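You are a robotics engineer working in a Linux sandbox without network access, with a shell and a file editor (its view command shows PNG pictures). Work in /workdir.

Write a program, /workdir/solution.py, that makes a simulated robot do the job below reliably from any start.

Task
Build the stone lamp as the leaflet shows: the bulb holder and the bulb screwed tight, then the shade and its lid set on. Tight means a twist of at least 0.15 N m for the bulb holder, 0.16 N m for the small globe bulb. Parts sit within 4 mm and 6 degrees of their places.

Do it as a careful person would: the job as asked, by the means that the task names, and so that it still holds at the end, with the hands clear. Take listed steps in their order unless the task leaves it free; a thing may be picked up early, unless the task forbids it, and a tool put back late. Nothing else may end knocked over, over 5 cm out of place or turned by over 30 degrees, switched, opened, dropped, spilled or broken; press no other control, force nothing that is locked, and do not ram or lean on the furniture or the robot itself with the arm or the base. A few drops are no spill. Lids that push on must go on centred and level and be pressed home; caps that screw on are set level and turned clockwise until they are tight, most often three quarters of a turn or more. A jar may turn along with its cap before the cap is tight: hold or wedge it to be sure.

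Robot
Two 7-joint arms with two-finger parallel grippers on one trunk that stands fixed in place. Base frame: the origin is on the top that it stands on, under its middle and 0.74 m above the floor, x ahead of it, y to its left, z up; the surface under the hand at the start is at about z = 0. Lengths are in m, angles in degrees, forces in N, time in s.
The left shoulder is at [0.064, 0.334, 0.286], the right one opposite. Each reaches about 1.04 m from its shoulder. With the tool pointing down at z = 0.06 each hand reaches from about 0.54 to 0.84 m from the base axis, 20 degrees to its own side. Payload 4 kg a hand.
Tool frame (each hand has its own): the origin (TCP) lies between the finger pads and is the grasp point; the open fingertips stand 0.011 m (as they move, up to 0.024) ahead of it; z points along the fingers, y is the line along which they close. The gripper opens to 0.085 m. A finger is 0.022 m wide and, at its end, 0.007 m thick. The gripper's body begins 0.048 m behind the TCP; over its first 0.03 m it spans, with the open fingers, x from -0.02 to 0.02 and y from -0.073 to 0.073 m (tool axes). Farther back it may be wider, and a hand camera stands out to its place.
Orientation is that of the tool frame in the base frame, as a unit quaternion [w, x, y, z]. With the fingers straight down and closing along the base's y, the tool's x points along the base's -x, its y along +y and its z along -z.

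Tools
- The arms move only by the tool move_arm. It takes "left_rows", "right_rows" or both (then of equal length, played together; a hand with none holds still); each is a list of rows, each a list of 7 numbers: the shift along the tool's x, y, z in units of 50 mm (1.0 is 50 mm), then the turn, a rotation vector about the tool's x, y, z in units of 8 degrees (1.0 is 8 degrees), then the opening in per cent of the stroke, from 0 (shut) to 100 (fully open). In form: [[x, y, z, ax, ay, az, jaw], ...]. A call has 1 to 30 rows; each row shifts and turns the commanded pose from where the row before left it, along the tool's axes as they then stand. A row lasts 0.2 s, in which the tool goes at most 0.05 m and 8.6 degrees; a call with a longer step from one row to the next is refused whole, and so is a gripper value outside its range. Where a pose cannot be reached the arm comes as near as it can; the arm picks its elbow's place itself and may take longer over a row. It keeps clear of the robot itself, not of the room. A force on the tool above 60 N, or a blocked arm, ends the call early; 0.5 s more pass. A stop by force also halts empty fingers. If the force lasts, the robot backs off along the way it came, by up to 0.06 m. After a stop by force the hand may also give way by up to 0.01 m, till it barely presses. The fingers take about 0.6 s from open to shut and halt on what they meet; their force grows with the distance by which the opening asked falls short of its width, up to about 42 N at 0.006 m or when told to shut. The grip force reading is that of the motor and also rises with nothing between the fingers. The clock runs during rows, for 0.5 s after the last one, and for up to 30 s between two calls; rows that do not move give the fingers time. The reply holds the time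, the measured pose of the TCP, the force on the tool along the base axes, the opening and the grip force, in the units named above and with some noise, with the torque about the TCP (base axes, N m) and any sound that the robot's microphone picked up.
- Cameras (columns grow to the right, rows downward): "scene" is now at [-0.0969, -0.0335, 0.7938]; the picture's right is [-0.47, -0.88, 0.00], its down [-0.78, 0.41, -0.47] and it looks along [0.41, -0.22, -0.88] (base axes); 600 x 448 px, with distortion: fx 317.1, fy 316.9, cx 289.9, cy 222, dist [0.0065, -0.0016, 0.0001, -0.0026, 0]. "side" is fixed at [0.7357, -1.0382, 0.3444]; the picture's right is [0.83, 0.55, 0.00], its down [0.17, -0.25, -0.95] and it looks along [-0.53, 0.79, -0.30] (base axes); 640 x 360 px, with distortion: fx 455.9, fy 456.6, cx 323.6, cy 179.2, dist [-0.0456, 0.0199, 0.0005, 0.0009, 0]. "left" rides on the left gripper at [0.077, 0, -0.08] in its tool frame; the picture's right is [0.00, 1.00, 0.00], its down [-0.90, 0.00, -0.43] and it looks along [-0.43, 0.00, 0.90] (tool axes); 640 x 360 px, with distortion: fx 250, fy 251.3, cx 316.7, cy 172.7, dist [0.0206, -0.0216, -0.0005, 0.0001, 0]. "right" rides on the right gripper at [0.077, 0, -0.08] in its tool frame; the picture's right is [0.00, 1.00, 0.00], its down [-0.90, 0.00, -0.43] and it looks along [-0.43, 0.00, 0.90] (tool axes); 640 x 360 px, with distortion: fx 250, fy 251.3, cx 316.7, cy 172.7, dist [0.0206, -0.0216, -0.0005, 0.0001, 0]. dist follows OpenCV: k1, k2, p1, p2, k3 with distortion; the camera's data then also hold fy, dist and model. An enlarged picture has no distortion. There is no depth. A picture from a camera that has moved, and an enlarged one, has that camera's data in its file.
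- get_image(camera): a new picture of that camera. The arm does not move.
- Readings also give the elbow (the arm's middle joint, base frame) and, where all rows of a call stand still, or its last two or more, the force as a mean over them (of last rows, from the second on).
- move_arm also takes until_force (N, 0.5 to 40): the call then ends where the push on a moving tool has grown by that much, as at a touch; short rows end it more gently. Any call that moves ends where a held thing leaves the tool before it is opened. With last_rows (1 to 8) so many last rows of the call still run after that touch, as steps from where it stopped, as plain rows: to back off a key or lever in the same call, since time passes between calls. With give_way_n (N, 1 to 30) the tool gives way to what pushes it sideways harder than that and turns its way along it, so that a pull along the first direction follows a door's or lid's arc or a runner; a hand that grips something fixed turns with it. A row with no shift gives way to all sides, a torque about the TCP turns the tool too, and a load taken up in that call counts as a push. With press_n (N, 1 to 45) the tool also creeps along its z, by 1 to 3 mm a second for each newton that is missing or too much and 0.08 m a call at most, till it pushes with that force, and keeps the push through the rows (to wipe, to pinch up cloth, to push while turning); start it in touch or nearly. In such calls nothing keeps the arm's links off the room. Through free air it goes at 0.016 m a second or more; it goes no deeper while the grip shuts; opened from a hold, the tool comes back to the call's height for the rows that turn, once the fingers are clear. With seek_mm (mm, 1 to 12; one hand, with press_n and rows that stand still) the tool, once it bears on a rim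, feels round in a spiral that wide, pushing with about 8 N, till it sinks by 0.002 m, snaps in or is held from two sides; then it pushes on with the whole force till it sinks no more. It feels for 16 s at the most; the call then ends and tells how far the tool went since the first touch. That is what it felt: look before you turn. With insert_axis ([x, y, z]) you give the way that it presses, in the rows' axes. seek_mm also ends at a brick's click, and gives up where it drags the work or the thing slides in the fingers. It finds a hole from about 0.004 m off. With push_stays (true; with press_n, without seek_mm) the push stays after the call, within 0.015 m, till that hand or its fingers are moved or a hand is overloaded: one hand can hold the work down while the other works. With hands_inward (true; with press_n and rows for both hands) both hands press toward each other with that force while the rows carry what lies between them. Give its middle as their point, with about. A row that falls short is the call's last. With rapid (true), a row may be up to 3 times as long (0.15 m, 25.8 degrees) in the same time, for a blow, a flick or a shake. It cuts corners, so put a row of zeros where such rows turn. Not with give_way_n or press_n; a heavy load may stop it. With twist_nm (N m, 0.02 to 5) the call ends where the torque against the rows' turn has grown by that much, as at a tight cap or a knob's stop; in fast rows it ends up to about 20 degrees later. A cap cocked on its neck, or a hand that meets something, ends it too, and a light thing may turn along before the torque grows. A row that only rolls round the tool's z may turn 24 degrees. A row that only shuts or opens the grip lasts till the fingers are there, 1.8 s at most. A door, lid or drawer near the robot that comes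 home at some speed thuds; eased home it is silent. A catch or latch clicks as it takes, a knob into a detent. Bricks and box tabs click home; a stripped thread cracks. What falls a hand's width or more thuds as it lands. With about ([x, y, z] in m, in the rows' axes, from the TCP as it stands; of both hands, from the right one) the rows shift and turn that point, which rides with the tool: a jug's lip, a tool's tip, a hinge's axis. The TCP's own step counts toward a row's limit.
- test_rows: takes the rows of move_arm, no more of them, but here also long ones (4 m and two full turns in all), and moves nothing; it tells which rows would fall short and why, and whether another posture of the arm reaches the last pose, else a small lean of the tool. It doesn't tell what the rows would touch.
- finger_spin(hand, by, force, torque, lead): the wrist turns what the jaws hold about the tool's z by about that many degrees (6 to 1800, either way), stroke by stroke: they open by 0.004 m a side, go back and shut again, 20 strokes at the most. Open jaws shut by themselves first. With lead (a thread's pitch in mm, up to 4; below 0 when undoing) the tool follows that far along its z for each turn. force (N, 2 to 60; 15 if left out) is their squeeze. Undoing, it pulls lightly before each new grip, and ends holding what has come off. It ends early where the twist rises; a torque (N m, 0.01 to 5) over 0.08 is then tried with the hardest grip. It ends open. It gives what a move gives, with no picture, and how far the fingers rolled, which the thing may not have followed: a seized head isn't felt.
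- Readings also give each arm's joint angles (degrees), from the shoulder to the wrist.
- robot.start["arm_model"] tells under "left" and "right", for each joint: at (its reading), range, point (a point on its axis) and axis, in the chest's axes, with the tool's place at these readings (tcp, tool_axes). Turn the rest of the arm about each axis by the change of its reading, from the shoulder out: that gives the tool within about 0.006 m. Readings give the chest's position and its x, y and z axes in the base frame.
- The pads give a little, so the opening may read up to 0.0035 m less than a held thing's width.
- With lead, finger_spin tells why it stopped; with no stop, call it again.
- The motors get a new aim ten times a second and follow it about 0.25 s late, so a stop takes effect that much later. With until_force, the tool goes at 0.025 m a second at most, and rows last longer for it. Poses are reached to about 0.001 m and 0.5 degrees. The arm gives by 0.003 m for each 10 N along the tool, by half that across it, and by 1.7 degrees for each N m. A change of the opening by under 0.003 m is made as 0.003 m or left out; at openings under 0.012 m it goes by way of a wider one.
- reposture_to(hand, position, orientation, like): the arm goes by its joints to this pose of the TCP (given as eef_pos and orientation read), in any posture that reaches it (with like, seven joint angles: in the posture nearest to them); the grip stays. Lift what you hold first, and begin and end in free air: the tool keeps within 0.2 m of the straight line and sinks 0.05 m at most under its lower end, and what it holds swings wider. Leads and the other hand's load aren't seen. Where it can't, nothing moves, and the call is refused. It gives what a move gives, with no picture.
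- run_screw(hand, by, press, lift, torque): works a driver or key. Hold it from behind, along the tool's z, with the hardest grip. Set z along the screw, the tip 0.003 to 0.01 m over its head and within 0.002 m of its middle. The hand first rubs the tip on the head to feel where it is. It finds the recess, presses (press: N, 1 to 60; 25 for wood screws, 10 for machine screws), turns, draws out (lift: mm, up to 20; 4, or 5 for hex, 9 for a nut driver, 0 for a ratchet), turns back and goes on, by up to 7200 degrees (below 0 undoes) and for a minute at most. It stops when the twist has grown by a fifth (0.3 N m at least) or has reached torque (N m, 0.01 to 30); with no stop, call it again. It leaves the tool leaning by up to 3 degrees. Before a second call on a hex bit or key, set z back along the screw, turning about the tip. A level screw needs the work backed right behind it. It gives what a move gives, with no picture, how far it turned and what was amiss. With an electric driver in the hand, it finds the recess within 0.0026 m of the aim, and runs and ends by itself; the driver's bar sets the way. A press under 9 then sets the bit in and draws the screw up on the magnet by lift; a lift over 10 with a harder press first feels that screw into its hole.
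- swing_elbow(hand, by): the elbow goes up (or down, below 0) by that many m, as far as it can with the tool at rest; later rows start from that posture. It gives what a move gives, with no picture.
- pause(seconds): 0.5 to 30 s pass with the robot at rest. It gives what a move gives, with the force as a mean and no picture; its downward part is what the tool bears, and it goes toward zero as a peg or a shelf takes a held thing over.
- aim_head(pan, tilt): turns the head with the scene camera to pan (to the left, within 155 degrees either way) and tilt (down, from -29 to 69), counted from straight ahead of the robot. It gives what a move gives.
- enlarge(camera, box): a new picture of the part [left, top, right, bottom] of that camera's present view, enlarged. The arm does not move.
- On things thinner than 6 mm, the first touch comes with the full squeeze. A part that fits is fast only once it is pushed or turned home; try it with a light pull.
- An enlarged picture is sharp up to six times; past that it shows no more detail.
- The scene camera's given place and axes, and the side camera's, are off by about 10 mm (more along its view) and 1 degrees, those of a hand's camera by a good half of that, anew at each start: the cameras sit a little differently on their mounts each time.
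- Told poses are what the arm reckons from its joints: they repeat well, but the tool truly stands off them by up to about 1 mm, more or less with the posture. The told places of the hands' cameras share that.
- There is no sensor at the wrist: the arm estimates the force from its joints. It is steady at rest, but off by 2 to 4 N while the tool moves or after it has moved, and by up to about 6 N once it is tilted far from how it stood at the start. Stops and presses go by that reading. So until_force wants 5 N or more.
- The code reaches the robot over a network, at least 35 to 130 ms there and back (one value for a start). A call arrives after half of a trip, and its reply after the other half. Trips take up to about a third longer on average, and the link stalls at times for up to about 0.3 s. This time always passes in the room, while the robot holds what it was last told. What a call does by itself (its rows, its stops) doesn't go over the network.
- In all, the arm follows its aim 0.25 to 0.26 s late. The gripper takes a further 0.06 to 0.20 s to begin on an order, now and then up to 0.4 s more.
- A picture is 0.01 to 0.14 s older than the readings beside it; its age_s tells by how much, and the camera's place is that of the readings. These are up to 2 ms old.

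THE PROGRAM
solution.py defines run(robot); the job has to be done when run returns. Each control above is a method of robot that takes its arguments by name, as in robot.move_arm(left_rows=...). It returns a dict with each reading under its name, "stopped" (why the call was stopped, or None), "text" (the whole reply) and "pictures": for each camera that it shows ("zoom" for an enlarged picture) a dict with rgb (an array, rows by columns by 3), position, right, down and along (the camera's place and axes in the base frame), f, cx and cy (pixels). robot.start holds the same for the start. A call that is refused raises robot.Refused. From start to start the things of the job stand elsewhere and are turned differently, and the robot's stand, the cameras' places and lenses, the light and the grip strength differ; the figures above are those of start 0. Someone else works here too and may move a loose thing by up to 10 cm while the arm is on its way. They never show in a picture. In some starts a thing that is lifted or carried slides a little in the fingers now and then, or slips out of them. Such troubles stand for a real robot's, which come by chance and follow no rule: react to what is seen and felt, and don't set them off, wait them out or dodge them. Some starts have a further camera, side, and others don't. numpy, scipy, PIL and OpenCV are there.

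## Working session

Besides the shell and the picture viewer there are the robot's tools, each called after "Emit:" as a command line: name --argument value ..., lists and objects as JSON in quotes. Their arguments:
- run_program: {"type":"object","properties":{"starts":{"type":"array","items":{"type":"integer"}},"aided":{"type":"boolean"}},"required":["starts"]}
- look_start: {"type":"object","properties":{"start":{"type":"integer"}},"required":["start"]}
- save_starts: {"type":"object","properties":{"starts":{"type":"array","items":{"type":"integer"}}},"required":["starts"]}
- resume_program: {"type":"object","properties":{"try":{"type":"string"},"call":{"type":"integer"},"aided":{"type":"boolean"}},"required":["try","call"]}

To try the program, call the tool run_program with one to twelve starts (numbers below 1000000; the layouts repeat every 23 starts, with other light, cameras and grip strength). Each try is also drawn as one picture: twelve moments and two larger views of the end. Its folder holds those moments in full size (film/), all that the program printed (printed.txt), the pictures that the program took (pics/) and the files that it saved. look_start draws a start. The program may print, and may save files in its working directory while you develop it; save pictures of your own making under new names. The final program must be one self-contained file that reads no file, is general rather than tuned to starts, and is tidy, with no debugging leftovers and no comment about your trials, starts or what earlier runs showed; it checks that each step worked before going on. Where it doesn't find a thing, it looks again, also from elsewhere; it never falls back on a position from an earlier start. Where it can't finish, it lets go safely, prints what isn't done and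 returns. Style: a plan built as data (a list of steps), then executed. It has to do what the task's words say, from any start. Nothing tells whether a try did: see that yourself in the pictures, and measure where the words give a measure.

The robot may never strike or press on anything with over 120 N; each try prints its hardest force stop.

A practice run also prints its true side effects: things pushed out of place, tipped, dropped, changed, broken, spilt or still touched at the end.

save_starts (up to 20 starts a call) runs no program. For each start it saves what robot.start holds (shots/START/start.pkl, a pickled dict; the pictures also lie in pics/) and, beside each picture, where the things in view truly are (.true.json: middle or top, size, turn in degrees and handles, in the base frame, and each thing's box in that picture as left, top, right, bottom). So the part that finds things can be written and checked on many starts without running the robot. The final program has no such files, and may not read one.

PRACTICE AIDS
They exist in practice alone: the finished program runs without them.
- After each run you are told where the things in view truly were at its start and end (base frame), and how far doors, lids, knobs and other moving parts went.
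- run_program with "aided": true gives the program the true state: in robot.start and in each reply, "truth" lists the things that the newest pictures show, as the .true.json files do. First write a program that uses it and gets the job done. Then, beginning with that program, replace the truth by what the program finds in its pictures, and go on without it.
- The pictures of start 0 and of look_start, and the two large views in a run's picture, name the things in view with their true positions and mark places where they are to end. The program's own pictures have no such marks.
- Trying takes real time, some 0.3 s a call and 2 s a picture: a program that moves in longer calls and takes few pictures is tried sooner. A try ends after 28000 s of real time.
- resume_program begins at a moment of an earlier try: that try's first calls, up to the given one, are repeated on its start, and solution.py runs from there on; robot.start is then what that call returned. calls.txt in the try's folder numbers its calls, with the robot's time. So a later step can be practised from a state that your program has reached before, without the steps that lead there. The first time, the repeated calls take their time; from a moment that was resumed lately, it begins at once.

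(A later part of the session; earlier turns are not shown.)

```bash
cd /workdir && cat src/a_geometry.py src/b_shapes.py src/c_vision.py
```

```text
"""Builds the stone lamp: stones and spacers onto the rod, then holder, bulb, shade and lid.

All lengths are in metres and all angles in degrees, except in the profiles (millimetres).
"""
from dataclasses import dataclass, field
from itertools import product

import cv2
import numpy as np
from scipy.spatial.transform import Rotation

UP = np.array([0.0, 0.0, 1.0])


class Trouble(Exception):
    """A step did not work out; the message says what was seen or felt."""


# ----------------------------------------------------------------------------- geometry

def unit(v):
    return v / (np.linalg.norm(v, axis=-1, keepdims=True) + 1e-12)


def turn(vector):
    return Rotation.from_rotvec(vector).as_matrix()


def rot_z(degrees):
    c, s = np.cos(np.radians(degrees)), np.sin(np.radians(degrees))
    return np.array([[c, -s, 0], [s, c, 0], [0, 0, 1]])


def rot_y(degrees):
    c, s = np.cos(np.radians(degrees)), np.sin(np.radians(degrees))
    return np.array([[c, 0, s], [0, 1, 0], [-s, 0, c]])


def angle_between(a, b):
    return float(np.degrees(np.arccos(np.clip(unit(a) @ unit(b), -1, 1))))


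def wrap(degrees):
    return (degrees + 180) % 360 - 180


def upright_on(axis):
    """The smallest rotation that takes the vertical to this axis."""
    hinge = np.cross(UP, axis)
    if np.linalg.norm(hinge) < 1e-9:
        return np.eye(3) if axis[2] > 0 else rot_y(180)
    return turn(unit(hinge) * np.radians(angle_between(UP, axis)))


def direction(heading, lean):
    """The unit vector that leans from the vertical toward a compass heading."""
    return rot_z(heading) @ rot_y(lean) @ UP


def downward(heading, lean=0.0):
    """Tool orientation: fingers down, camera toward the heading; a lean lifts the camera."""
    return rot_z(heading) @ np.diag([1.0, -1.0, -1.0]) @ rot_y(lean)


@dataclass
class Pose:
    p: np.ndarray
    R: np.ndarray = field(default_factory=lambda: np.eye(3))

    def __matmul__(self, other):
        return Pose(self.p + self.R @ other.p, self.R @ other.R)

    @property
    def axis(self):
        return self.R[:, 2]

    @property
    def tilt(self):
        return angle_between(self.axis, UP)

    def inverse(self):
        return Pose(-self.R.T @ self.p, self.R.T)

    def outward(self, points):
        return points @ self.R.T + self.p

    def inward(self, points):
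        return (points - self.p) @ self.R

    def shifted(self, shift):
        return Pose(self.p + shift, self.R)

    def raised(self, height):
        return self.shifted(height * UP)

    def toward(self, other, share):
        swing = Rotation.from_matrix(self.R.T @ other.R).as_rotvec()
        return Pose(self.p + share * (other.p - self.p), self.R @ turn(share * swing))

    def gap(self, other):
        """Distance and angle to another pose."""
        swing = Rotation.from_matrix(self.R.T @ other.R).magnitude()
        return float(np.linalg.norm(other.p - self.p)), float(np.degrees(swing))


def box_distance(points, middle, half):
    """Signed distance of points from boxes that lie along the axes."""
    q = np.abs(points - middle) - half
    return np.linalg.norm(np.maximum(q, 0), axis=-1) + np.minimum(q.max(axis=-1), 0)


# ----------------------------------------------------------------------------- the parts

class Shape:
    """A turned part. The profile lists (radius, height) counter-clockwise from the underside;
    a third entry marks a corner that shows as a line even where it is no outline. The band
    (radius, from, to) is where the pads take it, and lying is its tilt once it has fallen over."""

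    CELL, BORDER = 0.0001, 0.01

    def __init__(self, paint, profile, band=(0, 0, 0), lying=(), flips=False):
        self.paint, self.band, self.lying, self.flips = paint, np.array(band) / 1000, lying, flips
        self.corners = np.array([c[:2] for c in profile], float) / 1000
        self.sharp = np.array([len(c) > 2 for c in profile])
        self.radius, self.height = self.corners.max(axis=0)
        self.size = float(np.hypot(2 * self.radius, self.height))
        self.sides = np.roll(self.corners, -1, axis=0) - self.corners
        self.normals = unit(self.sides[:, ::-1] * [1, -1])
        self.extent = np.array([self.radius + self.BORDER, self.height + 2 * self.BORDER])
        solid = np.zeros((self.extent[::-1] / self.CELL + 2).astype(int), np.uint8)
        cv2.fillPoly(solid, [np.round((self.corners + [0, self.BORDER]) / self.CELL).astype(np.int32)], 1)
        outside, inside = (cv2.distanceTransform(m, cv2.DIST_L2, 5) for m in (1 - solid, solid))
        self.section = (outside - inside) * self.CELL
        self.skin = self._skin()

    def _skin(self, spacing=0.005):
        rings = []
        for corner, side in zip(self.corners, self.sides):
            for share in np.arange(0, 1, spacing / max(np.linalg.norm(side), spacing)):
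                r, z = corner + share * side
                a = np.linspace(0, 2 * np.pi, max(1, int(2.4 * np.pi * r / spacing)), endpoint=False)
                rings.append(np.column_stack([r * np.cos(a), r * np.sin(a), z + 0 * a]))
        return np.vstack(rings)

    def middle(self, pose):
        return pose.p + pose.axis * self.height / 2

    def lowest(self, pose):
        upness = pose.axis[2]
        return pose.p[2] + np.min(self.corners @ [-np.sqrt(max(0, 1 - upness ** 2)), upness])

    def flipped(self, pose):
        return pose @ Pose(self.height * UP, rot_y(180))

    def distance(self, points):
        """Signed distance of points (in the part's frame) from the part."""
        r, z = np.hypot(points[..., 0], points[..., 1]), points[..., 2] + self.BORDER
        near_r, near_z = np.minimum(r, self.extent[0]), np.clip(z, 0, self.extent[1])
        within = self.section[(near_z / self.CELL + 0.5).astype(int), (near_r / self.CELL + 0.5).astype(int)]
        return within + np.hypot(r - near_r, z - near_z)

    def blocks(self, points, rays, length=None):
        """Whether rays from these points run through the part (its own frame)."""
        steps = np.concatenate([np.arange(0.0006, 0.005, 0.0007), np.arange(0.005, length or self.size, 0.0018)])
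        return (self.distance(points[:, None] + steps[:, None] * rays[:, None]) < -0.00025).any(axis=1)

    def lines(self, eye, spacing):
        """Points of the lines seen from the eye, the direction across each line, and which of
        the points lie on the outline against the background (all in the part's frame)."""
        far, facing = np.hypot(eye[0], eye[1]) + 1e-9, np.arctan2(eye[1], eye[0])
        counts = np.where(self.corners[:, 0] > 0, np.maximum(12, 2 * np.pi * self.corners[:, 0] / spacing), 0).astype(int)
        ring = np.repeat(np.arange(len(counts)), counts)
        around = np.concatenate([(np.arange(n) + 0.5) * 2 * np.pi / n for n in counts if n])
        sight = np.column_stack([far * np.cos(around), np.full(len(ring), eye[2])]) - self.corners[ring]
        after, before = self.normals[ring], self.normals[ring - 1]
        shows_after, shows_before = (sight * after).sum(1) > 0, (sight * before).sum(1) > 0
        bulges = before[:, 0] * after[:, 1] > before[:, 1] * after[:, 0]
        rim = (shows_after != shows_before) & bulges
        keep = rim | (shows_after & shows_before & self.sharp[ring])
        spots, angles, rims = [self.corners[ring][keep]], [around[keep]], [rim[keep]]
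        normals, slopes = [(after + before)[keep]], [np.zeros((keep.sum(), 2))]
        for corner, side, normal in zip(self.corners, self.sides, self.normals):
            n = int(np.linalg.norm(side) / spacing)
            cosine = (corner @ normal - normal[1] * eye[2]) / (normal[0] * far + 1e-12)
            if n and normal[0] > 0 and corner[0] > 0 and abs(cosine) < 1:
                spots.append(np.tile(corner + np.outer((np.arange(n) + 0.5) / n, side), (2, 1)))
                angles.append(np.repeat([np.arccos(cosine), -np.arccos(cosine)], n))
                rims.append(np.ones(2 * n, bool))
                normals.append(np.tile(normal, (2 * n, 1)))
                slopes.append(np.tile(side, (2 * n, 1)))
        a, rim, slopes = np.concatenate(angles) + facing, np.concatenate(rims), np.vstack(slopes)

        def spun(rz):
            return np.column_stack([rz[:, 0] * np.cos(a), rz[:, 0] * np.sin(a), rz[:, 1]])

        points = spun(np.vstack(spots))
        along = np.where(slopes.any(axis=1)[:, None], spun(slopes), np.column_stack([-np.sin(a), np.cos(a), 0 * a]))
        rays = unit(eye - points)
        across = unit(np.cross(rays, along))
        across *= np.where((across * spun(np.vstack(normals))).sum(1) < 0, -1, 1)[:, None]
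        seen = ~self.blocks(points, rays)
        points, across, rays, rim = points[seen], across[seen], rays[seen], rim[seen]
        return points, across, rim & ~self.blocks(points + 0.0006 * across, -rays)


def ring(paint, radius, height, round_off, bore, chamfer):
    """A ring with rounded outer edges and a chamfered bore."""
    a = np.radians([0, 30, 60, 90])
    low = [(radius - round_off * (1 - np.sin(t)), round_off * (1 - np.cos(t))) for t in a]
    high = [(r, height - z) for r, z in low[::-1]]
    inner = [(bore + chamfer, height, 1), (bore, height - chamfer, 1), (bore, chamfer, 1), (bore + chamfer, 0, 1)]
    return Shape(paint, low + high + inner, (radius, 0.7 * round_off, height - 0.7 * round_off), (90,), flips=True)


STONES = {"green": 29, "red": 27, "blue": 25, "yellow": 23, "purple": 21, "white": 19}
SHAPES = {f"{colour} stone": ring(colour, radius, 13, 2.5, 5.4, 0.7) for colour, radius in STONES.items()}
SHAPES.update({
    "spacer": ring("brass", 11, 9, 0.8, 5.5, 0.8),
    "holder": Shape("brass", [(5.3, 0, 1), (29.5, 0), (29.5, 3, 1), (25.2, 3), (25.2, 9.5, 1), (23.8, 11), (13.6, 11),
                              (14, 19), (14, 31), (13.6, 35.4), (12.6, 36.4, 1), (7, 36.4, 1), (5.8, 35.2, 1),
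                              (5.8, 20)], (13.8, 15, 35), (116, 180)),
    "bulb": Shape("white", [(0, 0), (2.5, 0), (5.2, 2.8), (5.2, 15), (11.3, 19), (11.5, 28), (16.3, 35), (16.3, 47),
                            (8, 56.5), (0, 58)], (16.3, 35, 47), (75, 95)),
    "shade": Shape("amber", [(25.5, 0, 1), (29, 0, 1), (29, 78, 1), (25.5, 78, 1)], (29, 45, 78), (90,), flips=True),
    "lid": Shape("brass", [(0, 0), (23.4, 0), (25, 1.5, 1), (25, 7), (29, 7), (29, 8.8), (4, 14), (4, 16.5),
                           (7.8, 18.7), (7.8, 26.5), (6.2, 28.2, 1), (0, 28.2)], (7.9, 18.7, 26.5), (140,)),
})
FOOT = Shape("brown", [(0, 0), (63, 0), (64.7, 2), (64.7, 12), (63, 14.6), (55.5, 18), (52, 23, 1), (0, 23)])
ROD = Shape("brass", [(0, 23), (20, 23), (20.8, 24.6), (20.8, 26.2), (19, 27.4), (4.9, 29.5), (4.9, 157.2), (3.9, 160, 1),
                      (0, 160)])


# ----------------------------------------------------------------------------- seeing

def ramp(x, low, high):
    return np.clip((x - low) / (high - low), 0, 1)


def tones(rgb, grey, floor=6.0):
    """Lightness, warmth and goldenness, all counted from the board's grey. Shadows leave the
    last two nearly alone; wood is warm but not golden, brass is both."""
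    r, g, b = np.moveaxis(np.log(rgb + floor) - np.log(grey + floor), -1, 0)
    return (r + g + b) / 3, r - b, g - b - 0.62 * (r - b)


def paint_share(paint, light, warm, gold):
    """How well pixels match a paint, from 0 to 1."""
    if paint in ("brass", "yellow"):
        return ramp(gold, 0.05, 0.11) * ramp(warm, 0.25, 0.5)
    if paint == "amber":
        return ramp(warm - 0.4 * light, 1.2, 1.45) * ramp(gold, -0.33, -0.25) * ramp(gold, 0.13, 0.08)
    if paint == "green":
        return ramp(gold, 0.15, 0.3) * ramp(warm, 0.25, 0.0)
    if paint == "red":
        return ramp(gold, -0.2, -0.35) * ramp(warm, 0.35, 0.6) * ramp(light, -1.5, -1.2)
    if paint == "blue":
        return ramp(warm, -0.25, -0.45) * ramp(gold, -0.22, -0.12)
    if paint == "purple":
        return ramp(gold, -0.12, -0.25) * ramp(warm, 0.2, 0.0)
    if paint == "white":
        pale = ramp(light + 2.5 * np.minimum(warm, 0.35), 0.2, 0.45)
        return pale * ramp(np.abs(gold), 0.1, 0.06) * ramp(warm + 0.35 * np.maximum(light, 0), 0.56, 0.44)
    if paint == "brown":
        return ramp(gold, 0.0, -0.04) * ramp(warm, 0.2, 0.35) * ramp(light, 0.2, -0.1)
    return ramp(warm, 0.45, 0.2) * ramp(np.abs(gold), 0.12, 0.06)


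class View:
    """One picture, with the camera's pose, and the tool and jaws that may hide things in it."""

    def __init__(self, picture, grey, mount=None, tool=None, opening=0.0):
        axes = np.column_stack([picture[key] for key in ("right", "down", "along")])
        self.told = Pose(np.array(picture["position"], float), Rotation.from_matrix(axes).as_matrix())
        self.mount = mount or Pose(np.zeros(3))
        self.f, self.centre = picture["f"], np.array([picture["cx"], picture["cy"]])
        self.rgb = cv2.GaussianBlur(np.asarray(picture["rgb"], np.float32), (0, 0), 0.8)
        self.grey, self.tool, self.opening = np.asarray(grey, np.float32), tool, opening
        self.cache = {}

    @property
    def camera(self):
        return self.told @ self.mount

    def project(self, points):
        q = self.camera.inward(points)
        return self.centre + self.f * q[..., :2] / np.maximum(q[..., 2:], 1e-3)

    def ground(self, pixel, height):
        """The point at this height that a pixel shows."""
        ray = self.camera.R @ np.append((np.asarray(pixel) - self.centre) / self.f, 1)
        return self.camera.p + ray * (height - self.camera.p[2]) / min(ray[2], -1e-3)

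    def shows(self, points, margin=0.0015):
        """Which points lie in the picture and are not behind the fingers."""
        uv = self.project(points)
        inside = ((uv > 2) & (uv < np.array(self.rgb.shape[1::-1]) - 3)).all(axis=-1)
        if self.tool is None:
            return inside
        eye = self.tool.inward(self.camera.p)
        rays = self.tool.inward(points) - eye
        rays[np.abs(rays) < 1e-9] = 1e-9
        for middle, half in zip(*finger_boxes(self.opening)):
            ends = (middle - eye - half - margin) / rays, (middle - eye + half + margin) / rays
            enter, leave = np.minimum(*ends).max(axis=-1), np.maximum(*ends).min(axis=-1)
            inside &= (enter > leave) | (enter > 1.2)
        return inside

    def sample(self, image, points):
        uv = self.project(points).astype(np.float32)
        return cv2.remap(image, uv[..., 0], uv[..., 1], cv2.INTER_LINEAR, borderMode=cv2.BORDER_REPLICATE)

    def paint(self, paint):
        if paint not in self.cache:
            self.cache[paint] = paint_share(paint, *tones(self.rgb, self.grey)).astype(np.float32)
        return self.cache[paint]

    def layers(self, paint, pixels):
        """Tones and the paint's share as one image, smoothed for steps of so many pixels."""
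        blur = int(np.log2(max(pixels, 1)) + 0.5)
        if (paint, blur) not in self.cache:
            light, warm, gold = tones(self.rgb, self.grey, 20.0)
            image = np.dstack([0.7 * light, warm, 3.5 * gold, self.paint(paint)]).astype(np.float32)
            self.cache[paint, blur] = cv2.GaussianBlur(image, (0, 0), 0.5 * 2 ** blur) if blur else image
        return self.cache[paint, blur]


def find_edges(view, paint, points, across, outline, reach):
    """For each point of a line, how far across it the picture's edge lies, and how plain it is."""
    pixel = np.median(view.camera.inward(points)[:, 2]) / view.f
    step = max(pixel * 0.8, reach / 9)
    count = max(3, int(round(reach / step)))
    steps = np.arange(-count - 1, count + 2)
    strip = view.sample(view.layers(paint, step / pixel), points[:, None] + (steps * step)[:, None] * across[:, None])
    change = strip[:, 2:] - strip[:, :-2]
    contrast = np.linalg.norm(change[..., :3], axis=-1)
    plain = contrast / (contrast + 0.1)
    plain[outline] = 0.6 * plain[outline] + 0.5 * np.clip(-2 * change[outline, :, 3], -0.5, 1)
    inner = contrast[:, 1:-1]
    peaks = (inner >= contrast[:, :-2]) & (inner >= contrast[:, 2:])
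    merit = peaks * np.maximum(plain[:, 1:-1], 0) * (1 - 0.5 * (steps[2:-2] / count) ** 2)
    rows, best = np.arange(len(points)), merit.argmax(axis=1)
    before, at, after = (contrast[rows, best + k] for k in range(3))
    fine = np.clip(0.5 * (after - before) / np.maximum(2 * at - before - after, 1e-6), -0.5, 0.5)
    return (steps[2:-2][best] + fine) * step, (peaks * np.maximum(plain[:, 1:-1], 0))[rows, best], pixel


def match(shape, pose, view, reach, spacing, hidden=None):
    """Pairs the part's lines with the picture's edges: points, directions, offsets, weights."""
    points, across, outline = shape.lines(pose.inward(view.camera.p), spacing)
    points, across = pose.outward(points), across @ pose.R.T
    seen = view.shows(points)
    if hidden is not None:
        seen &= ~hidden(view, points)
    if seen.sum() < 8:
        return np.zeros((0, 3)), np.zeros((0, 3)), np.zeros(0), np.zeros(0), 0.001
    points, across, outline = points[seen], across[seen], outline[seen]
    offsets, plain, pixel = find_edges(view, shape.paint, points, across, outline, reach)
    return points, across, offsets, plain * np.where(outline, 1.0, 0.6), pixel


def solve(rows, offsets, weights, reach, firm_rows, firm_offsets):
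    """Robust least squares over the edges, together with some firm equations."""
    step = np.zeros(rows.shape[1])
    for width in (0.8, 0.4, 0.25):
        w = weights / (1 + ((offsets - rows @ step) / (width * reach)) ** 2) ** 2
        step = np.linalg.solve(rows.T @ (rows * w[:, None]) + firm_rows.T @ firm_rows,
                               rows.T @ (w * offsets) + firm_rows.T @ firm_offsets)
    return step


COARSE = (0.007, 0.004, 0.0025, 0.0015)
FINE = (0.002, 0.0012, 0.0008, 0.0006, 0.0006)


def fit(shape, pose, views, reaches, floor=None, level=False, hidden=None):
    """Moves the pose till the part's lines lie on the pictures' edges. With a floor, the part
    rests on that height; a level part keeps its axis."""
    for reach in reaches:
        spacing = shape.radius / (5 if reach > 0.002 else 10)
        found = [match(shape, pose, view, reach, spacing, hidden) for view in views]
        points, across, offsets, weights = (np.concatenate([f[k] for f in found]) for k in range(4))
        middle = shape.middle(pose)
        rows = np.hstack([across, np.cross(points - middle, across) @ pose.R[:, :2] / shape.radius])
        firm = np.diag([0.1, 0.1, 0.1] + [1e3 if level else 0.3] * 2)
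        wanted = np.zeros(5)
        if floor is not None:
            firm[2, 2], wanted[2] = 30, 30 * (floor - shape.lowest(pose))
        step = solve(rows, offsets, weights, reach, firm, wanted)
        R = turn(pose.R[:, :2] @ step[3:] / shape.radius) @ pose.R
        pose = Pose(middle + step[:3] - R[:, 2] * shape.height / 2, R)
    return pose


def silhouette(shape, pose, view):
    """The pixels that the part covers."""
    a = np.linspace(0, 2 * np.pi, 32, endpoint=False)
    r, z = shape.corners.T[:, :, None]
    rings = view.project(pose.outward(np.stack([r * np.cos(a), r * np.sin(a), z + 0 * a], axis=-1)))
    rings = np.clip(np.round(rings), -5000, 5000).astype(np.int32)
    mask = np.zeros(view.rgb.shape[:2], np.uint8)
    for pair in zip(rings, np.roll(rings, 1, axis=0)):
        cv2.fillConvexPoly(mask, cv2.convexHull(np.vstack(pair)), 1)
    return mask > 0


def agreement(shape, pose, views, hidden=None, reach=0.001):
    """How well the part's lines lie on edges in the pictures, from 0 to about 1."""
    scores = []
    for view in views:
        _, _, offsets, weights, pixel = match(shape, pose, view, reach, shape.radius / 10, hidden)
        scores.append(np.sum(weights / (1 + (offsets / (reach / 4 + 0.6 * pixel)) ** 2)) / max(len(weights), 40))
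    return float(np.mean(scores))


def resting(shape, view, pixel, axis, floor):
    """The pose with this axis that rests on the floor and shows its middle at the pixel."""
    pose = Pose(np.zeros(3), upright_on(axis))
    rise = shape.middle(pose)[2] - shape.lowest(pose)
    return pose.shifted(view.ground(pixel, floor + rise) - shape.middle(pose))
```

```bash
cd /workdir && cat src/d_hand.py src/e_room.py src/f_find.py src/g_arm.py
```

```text
# ----------------------------------------------------------------------------- the hand's shape

STROKE = 0.085


def fingertip(opening):
    """How far the fingertips stand ahead of the TCP; the fingers swing on 57 mm links."""
    return np.sqrt(0.057 ** 2 - (opening / 2 - 0.006) ** 2) - 0.0327


def as_boxes(spans):
    spans = np.array(spans, float)
    return (spans[:, ::2] + spans[:, 1::2]) / 2, np.abs(spans[:, 1::2] - spans[:, ::2]) / 2


def finger_boxes(opening):
    """Pads, their backs and the knuckles in the tool frame, as middles and half sizes."""
    tip, y = fingertip(opening), opening / 2
    spans = []
    for s in (1, -1):
        spans += [(-0.011, 0.011, s * y, s * (y + 0.007), tip - 0.038, tip),
                  (-0.008, 0.008, s * y, s * (y + 0.014), tip - 0.038, tip - 0.006),
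                  (-0.014, 0.014, s * y, s * (y + 0.022), tip - 0.048, tip - 0.034),
                  (-0.019, 0.019, s * (y + 0.001), s * (0.044 + 0.37 * opening), tip - 0.066, tip - 0.042),
                  (-0.02, 0.02, s * 0.02, s * 0.073, -0.098, tip - 0.06)]
    return as_boxes(spans)




def box_skin(middle, half, spacing):
    ticks = [np.linspace(-1, 1, int(2 * h / spacing) + 2) for h in half]
    grid = np.array(list(product(*ticks)))
    return middle + half * grid[np.abs(grid).max(axis=1) == 1]


def with_radius(points, radius=0.0):
    return np.column_stack([points, np.full(len(points), radius)])


def finger_balls(opening):
    """The fingers as points (balls of no radius) in the tool frame."""
    spacings = [0.0035, 0.006, 0.007, 0.008, 0.012] * 2
    return with_radius(np.vstack([box_skin(*box) for box in zip(*finger_boxes(opening), spacings)]))


def body_balls():
    """Palm, cameras and wrist as balls (x, y, z, radius) in the tool frame."""
    boxes = as_boxes([(-0.02, 0.02, -0.03, 0.03, -0.1, -0.048), (-0.055, -0.03, -0.02, 0.02, -0.123, -0.083),
                      (0.065, 0.1, -0.016, 0.016, -0.115, -0.08), (0.04, 0.075, -0.012, 0.012, -0.126, -0.11),
                      (0.04, 0.085, -0.047, 0.047, -0.175, -0.135)])
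    neck = [(0, 0, -h, 0.039 if h < 0.17 else 0.048) for h in np.arange(0.125, 0.34, 0.015)]
    return np.vstack([with_radius(box_skin(*box, 0.008)) for box in zip(*boxes)] + [neck])


BODY = body_balls()
CAMERA = Pose(np.array([0.077, 0.0, -0.08]), rot_y(-25.5) @ rot_z(90))


# ----------------------------------------------------------------------------- what stands where

BOARD_TOP = 0.012
BOARD_HALF = np.array([0.13, 0.36])
BOARD_TRIM = 0.006
BULB_STAND = np.array([-0.06, -0.315, 0.014]), np.array([0.021, 0.021, 0.014])
LEAFLET_HALF, LEAFLET_TOP, LEAFLET_LEAN = 0.21, 0.265, 30
ROBOT_POSTS = [([0.06, 0.33, 0.0], [0.06, 0.33, 0.29], 0.05), ([0.06, -0.33, 0.0], [0.06, -0.33, 0.29], 0.05),
               ([0.0, 0.0, 0.0], [0.0, 0.0, 0.1], 0.05), ([0.0, 0.0, 0.1], [-0.06, 0.0, 0.8], 0.04)]


@dataclass(eq=False)
class Part:
    kind: str
    pose: Pose
    score: float = 0.0

    @property
    def shape(self):
        return SHAPES[self.kind]

    @property
    def middle(self):
        return self.shape.middle(self.pose)


def post_distance(points, start, end, radius):
    start, along = np.asarray(start), np.subtract(end, start)
    share = np.clip((points - start) @ along / (along @ along), 0, 1)
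    return np.linalg.norm(points - start - share[..., None] * along, axis=-1) - radius


class Room:
    """The board, the leaflet behind it, the lamp with what is built on it, and the loose parts."""

    def __init__(self):
        self.board = self.leaflet = self.lamp = None
        self.parts, self.built = [], []

    def on_lamp(self, height):
        return self.lamp.raised(height)

    def lamp_pieces(self):
        if self.lamp is None:
            return []
        return [(FOOT, self.lamp), (ROD, self.lamp)] + [(SHAPES[kind], self.on_lamp(z)) for kind, z in self.built]

    def things(self, but=None):
        return self.lamp_pieces() + [(part.shape, part.pose) for part in self.parts if part is not but]

    def board_edge(self, point):
        """How far a point lies outside the board, and the heading that leads off the board there."""
        spot = self.board.inward(point)[:2]
        over = np.abs(spot) - BOARD_HALF
        way = np.sign(spot) * (np.clip(over + 0.015, 0, None) if over.min() > -0.015 else over == over.max())
        way = self.board.R[:2, :2] @ way
        return float(box_distance(spot, 0, BOARD_HALF)), float(np.degrees(np.arctan2(way[1], way[0])))

    def ground_distance(self, points):
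        if self.board is None:
            return points[..., 2]
        local = self.board.inward(points)
        plate = box_distance(local, 0, np.append(BOARD_HALF, BOARD_TOP))
        return np.minimum(np.minimum(points[..., 2], plate), box_distance(local, *BULB_STAND))

    def fixture_distance(self, points, posts=()):
        """Distance from the leaflet and from the robot's own posts."""
        gaps = [post_distance(points, *post) for post in [*ROBOT_POSTS, *posts]]
        if self.leaflet is not None:
            x, y, z = np.moveaxis(self.leaflet.inward(points), -1, 0)
            lean = np.radians(LEAFLET_LEAN)
            out = np.stack([z * np.sin(lean) - x * np.cos(lean), np.abs(y) - LEAFLET_HALF, z - LEAFLET_TOP])
            gaps.append(np.linalg.norm(np.maximum(out, 0), axis=0) + np.minimum(out.max(axis=0), 0))
        return np.min(gaps, axis=0)

    def thing_distance(self, points, things, within=0.1):
        gaps = np.full(points.shape[:-1], within)
        for shape, pose in things:
            near = ((points - shape.middle(pose)) ** 2).sum(axis=-1) < (shape.size / 2 + within) ** 2
            if near.any():
                gaps[near] = np.minimum(gaps[near], shape.distance(pose.inward(points[near])))
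        return gaps


def hidden_by(things):
    """A test for points that these things hide from a camera."""
    def hidden(view, points):
        result = np.zeros(len(points), bool)
        rays = unit(view.camera.p - points)
        for shape, pose in things:
            to_thing = shape.middle(pose) - points
            ahead = (to_thing * rays).sum(axis=1)
            near = (np.linalg.norm(np.cross(to_thing, rays), axis=1) < shape.size / 2) & (ahead > -shape.size / 2)
            if near.any():
                starts = points[near] + rays[near] * np.maximum(ahead[near] - shape.size / 2, 0)[:, None]
                result[near] |= shape.blocks(pose.inward(starts), rays[near] @ pose.R)
        return result
    return hidden


# ----------------------------------------------------------------------------- telling parts apart

def merit(shape, pose, view, hidden=None):
    """How well a part explains a picture: its lines lie on edges and its paint fills it."""
    covered = silhouette(shape, pose, view)
    if covered.sum() < 50:
        return 0.0
    filled = float(view.paint(shape.paint)[covered].mean())
    return agreement(shape, pose, [view], hidden) * (0.3 + 0.7 * min(filled / 0.7, 1))


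def stances(shape, spot, room):
    """The ways in which a part may rest near this spot: its axis and the height under it."""
    outside, heading = room.board_edge(spot)
    floors = [BOARD_TOP] * (outside < 0.012) + [0.0] * (outside > -0.012)
    if np.linalg.norm((spot - room.lamp.p)[:2]) < FOOT.radius:
        floors.append(room.lamp.p[2] + FOOT.height)
    for floor in floors:
        yield UP, floor
        for tilt in shape.lying:
            for around in range(0, 1 if tilt == 180 else 180 if shape.flips else 360, 30):
                yield direction(around, tilt), floor
    if -0.015 < outside < shape.radius + 0.01:
        for tilt in (15, 30, 45):
            yield direction(heading, tilt), 0.0


def identify(kinds, view, pixel, room, hidden=None):
    """The part, of these kinds, that best explains the picture around a pixel."""
    trials = []
    for kind in kinds:
        shape = SHAPES[kind]
        reaches = [shape.size * share for share in (0.2, 0.12, 0.07, 0.04)]
        rough = []
        for axis, floor in stances(shape, view.ground(pixel, 0.02), room):
            pose = fit(shape, resting(shape, view, pixel, axis, floor), [view], reaches, floor, axis is UP, hidden)
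            rough.append((agreement(shape, pose, [view], hidden, 0.002), pose, floor))
        for _, pose, floor in sorted(rough, key=lambda trial: -trial[0])[:4]:
            pose = fit(shape, pose, [view], FINE, floor, False, hidden)
            if shape.flips and pose.tilt > 90:
                pose = shape.flipped(pose)
            trials.append(Part(kind, pose, merit(shape, pose, view, hidden)))
    return max(trials, key=lambda part: part.score)


# ----------------------------------------------------------------------------- an arm

UPPER_ARM, FOREARM, WRIST = 0.4208, 0.3143, 0.3095
JOINT_RANGES = np.array([[-125, 125], [-45, 105], [-1, 1], [14, 141], [-140, 140], [12, 112], [-166, 166]], float)
TRAVEL_ROOM = 0.025


class Dropped(Trouble):
    """The held part has left the fingers."""


class Arm:
    """Readings, kinematics and motions of one arm. Joint angles are kept with the signs that
    make both arms alike; planning leaves the third joint at zero, with the elbow up."""

    def __init__(self, robot, readings, room, name):
        self.robot, self.readings, self.room, self.name = robot, readings, room, name
        self.side = 1 if name == "left" else -1
        self.signs = np.array([-self.side, 1, self.side, 1, self.side, 1, self.side])
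        self.shoulder = np.array(readings["chest position"]) + [0.06, 0.33 * self.side, 0]
        self.other, self.held, self.jaws = None, None, STROKE
        self.mount, self.grey = Pose(np.zeros(3)), np.full(3, 100.0)

    def read(self, key):
        return np.array(self.readings[f"{self.name}_{key}"], float)

    @property
    def pose(self):
        return Pose(self.read("eef_pos"), Rotation.from_quat(np.roll(self.read("orientation"), -1)).as_matrix())

    @property
    def opening(self):
        return float(self.read("opening"))

    def call(self, control, **arguments):
        reply = getattr(self.robot, control)(**arguments)
        self.readings.update({key: value for key, value in reply.items() if key != "pictures"})
        return reply

    # kinematics

    def links(self, q):
        """Elbow, wrist and tool pose for these joint angles."""
        upper = rot_z(q[0]) @ rot_y(q[1])
        lower = upper @ rot_z(q[2]) @ rot_y(q[3])
        R = lower @ rot_z(q[4]) @ rot_y(q[5]) @ rot_z(q[6] + 180)
        elbow = self.shoulder + UPPER_ARM * upper[:, 2]
        wrist = elbow + FOREARM * lower[:, 2]
        return elbow, wrist, Pose(wrist + WRIST * R[:, 2], R)

    def solve(self, pose):
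        """Joint angles for a tool pose; they may lie out of range."""
        w = pose.p - WRIST * pose.axis - self.shoulder
        far = np.linalg.norm(w)
        bend = np.arccos(np.clip((far ** 2 - UPPER_ARM ** 2 - FOREARM ** 2) / (2 * UPPER_ARM * FOREARM), -1, 1))
        lift = np.arccos(w[2] / far) - np.arctan2(FOREARM * np.sin(bend), UPPER_ARM + FOREARM * np.cos(bend))
        swing = np.arctan2(w[1], w[0])
        m = (rot_z(np.degrees(swing)) @ rot_y(np.degrees(lift + bend))).T @ pose.R
        hand = np.arctan2(m[1, 2], m[0, 2]), np.arccos(np.clip(m[2, 2], -1, 1)), np.arctan2(-m[2, 1], m[2, 0])
        return np.degrees([swing, lift, 0, bend, *hand])

    def slack(self, pose):
        """By how many degrees the tightest joint stays within its range at this pose."""
        q = self.solve(pose)
        return float(np.delete(np.minimum(q - JOINT_RANGES[:, 0], JOINT_RANGES[:, 1] - q), 2).min())

    def joints(self):
        q, true = self.solve(self.pose), self.signs * self.read("joint angles")
        q[6] += 360 * np.round((true[6] - q[6]) / 360)
        return q

    def posts(self):
        """The arm as thick rods, for the other one to keep clear of."""
        elbow, wrist, tool = self.links(self.signs * self.read("joint angles"))
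        return [(self.shoulder, elbow, 0.065), (elbow, wrist, 0.06), (wrist, tool.p - 0.1 * tool.axis, 0.06),
                (tool.outward(np.array([0.03, 0, -0.13])), tool.p - 0.05 * tool.axis, 0.085)]

    # keeping clear

    def balls(self, opening=None):
        """The hand and what it holds."""
        balls = [BODY[::3], BODY[-15:], finger_balls(self.jaws if opening is None else opening)[::3]]
        if self.held is not None:
            balls[2] = finger_balls(self.opening)[::3]
            balls.append(with_radius(self.held.pose.outward(self.held.shape.skin[::2])))
        return np.vstack(balls)

    def clearance(self, poses, balls, floor=None):
        """The least gap between anything and the arm at these poses."""
        spots = []
        for pose in poses:
            elbow, wrist, _ = self.links(self.solve(pose))
            spots += [np.column_stack([pose.outward(balls[:, :3]), balls[:, 3]]),
                      with_radius(np.linspace(elbow, wrist, 6), 0.05)]
        points, radii = np.vstack(spots)[:, :3], np.vstack(spots)[:, 3]
        ground = self.room.ground_distance(points) if floor is None else points[:, 2] - floor
        gaps = [ground, self.room.fixture_distance(points, self.other.posts()),
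                self.room.thing_distance(points, self.room.things())]
        return float((np.min(gaps, axis=0) - radii).min())

    def sweep(self, stops):
        """Poses, one row apart, along straight lines between these joint angles."""
        path, last = [self.links(stops[0])[2]], None
        for start, end in zip(stops, stops[1:]):
            for q in np.linspace(start, end, int(np.abs(end - start).sum() / 2) + 2):
                pose = self.links(q)[2]
                far, swing = path[-1].gap(pose)
                if far > 0.04 or swing > 8:
                    path.append(last)
                last = pose
            path.append(last)
        return path

    def route(self, goal):
        """The lowest clear way to the goal, or None."""
        balls, start = self.balls(), self.pose
        needed = min(TRAVEL_ROOM, 0.7 * self.clearance([start, goal], balls) - 0.001)
        for height in (0.0, 0.15, 0.21, 0.27, 0.33, 0.39, 0.45):
            tops = [self.solve(end.raised(max(0, height - end.p[2]))) for end in (start, goal)]
            here = self.joints()
            tops[0][6] += 360 * np.round((here[6] - tops[0][6]) / 360)
            tops = [np.clip(q, JOINT_RANGES[:, 0] - 4, JOINT_RANGES[:, 1] + 4) for q in tops]
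            path = self.sweep([here, *tops, self.solve(goal)])
            away = [pose for pose in path if min(pose.gap(start)[0], pose.gap(goal)[0]) > 0.08]
            if self.clearance(path, balls) >= needed and (not away or self.clearance(away, balls) >= TRAVEL_ROOM):
                return path[1:-1] + [goal]
        return None

    # moving

    def play(self, rows, **options):
        """Runs rows with the jaws as they are; returns why they were stopped, if they were."""
        for first in range(0, len(rows), 30):
            batch = [[*map(float, row), 100 * self.jaws / STROKE] for row in rows[first:first + 30]]
            stopped = self.call("move_arm", **{f"{self.name}_rows": batch}, **options)["stopped"]
            if self.held is not None and self.opening < 1.6 * self.held.shape.band[0]:
                kind, self.held = self.held.kind, None
                raise Dropped(f"the {kind} slipped out of the {self.name} hand")
            if stopped:
                return stopped
        return None

    def follow(self, *poses, step=0.04, **options):
        """Goes through these poses in straight lines."""
        rows, last = [], self.pose
        for pose in poses:
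            start, (far, swing) = last, last.gap(pose)
            count = int(max(far / step, swing / 8.3, 0) + 0.9999)
            for k in range(count):
                following = start.toward(pose, (k + 1) / count)
                move, last = last.inverse() @ following, following
                rows.append([*move.p / 0.05, *Rotation.from_matrix(move.R).as_rotvec(degrees=True) / 8])
        return self.play(rows, **options)

    def is_at(self, pose, distance=0.004, angle=2.0):
        far, swing = self.pose.gap(pose)
        return far < distance and swing < angle

    def settle(self, pose):
        """Goes straight to a near pose, and takes out what error is left."""
        for _ in range(3):
            if self.is_at(pose, 0.0004, 0.4):
                return
            self.follow(pose, step=0.015)
        if not self.is_at(pose, 0.002):
            raise Trouble(f"the {self.name} hand does not reach a pose it needs")

    def travel(self, goal):
        for _ in range(2):
            if self.is_at(goal):
                return
            path = self.route(goal)
            if path is None:
                raise Trouble(f"there is no clear way for the {self.name} hand")
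            self.follow(*path, step=0.045)
        if not self.is_at(goal):
            self.reposture(goal)

    def reposture(self, goal):
        """Takes the arm out of a posture in which rows do not get it to the goal."""
        self.follow(self.pose.raised(max(0, 0.4 - self.pose.p[2])))
        high = goal.raised(max(0, 0.4 - goal.p[2]))
        like = np.clip(self.solve(high), *JOINT_RANGES.T)
        high = self.links(like)[2]
        try:
            self.call("reposture_to", hand=self.name, position=high.p.tolist(), like=(self.signs * like).tolist(),
                      orientation=np.roll(Rotation.from_matrix(high.R).as_quat(), 1).tolist())
        except self.robot.Refused as refusal:
            raise Trouble(f"the {self.name} arm finds no other posture: {refusal}") from refusal
        self.follow(*self.route(goal) or [])
        if not self.is_at(goal):
            raise Trouble(f"the {self.name} hand does not get where it should")

    def set_jaws(self, opening):
        self.jaws = min(opening, STROKE)
        self.play([np.zeros(6)])

    def park(self):
        """Out to the arm's own side, where it leaves the board to the other one."""
        y = self.side * max(0.4, self.side * self.room.board.p[1] + 0.42)
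        aside = y - self.shoulder[1]
        ahead = np.sqrt(max(0.3 ** 2 - aside ** 2, 0.1 ** 2))
        self.travel(Pose(np.array([self.shoulder[0] + ahead, y, 0.38]), downward(np.degrees(np.arctan2(aside, ahead)))))

    # looking

    def picture(self, box=(0, 0, 640, 360)):
        return self.robot.enlarge(camera=self.name, box=[float(v) for v in box])["pictures"]["zoom"]

    def view(self, box=(0, 0, 640, 360)):
        return View(self.picture(box), self.grey, self.mount, self.pose, self.opening)

    def close_up(self, point, radius):
        """An enlarged view of a ball around the point."""
        lens = self.robot.start["pictures"][self.name]
        x, y, z = (self.pose @ CAMERA @ self.mount).inward(point)
        z = max(z, 0.02)
        half = np.clip(lens["f"] * radius * (x * x + y * y + z * z) ** 0.5 / z ** 2, 32, 180)
        u = np.clip(lens["cx"] + lens["f"] * x / z, half, 640 - half)
        v = np.clip(lens["cy"] + lens["f"] * y / z, half, 360 - half)
        return self.view((u - half, v - half, u + half, v + half))
```

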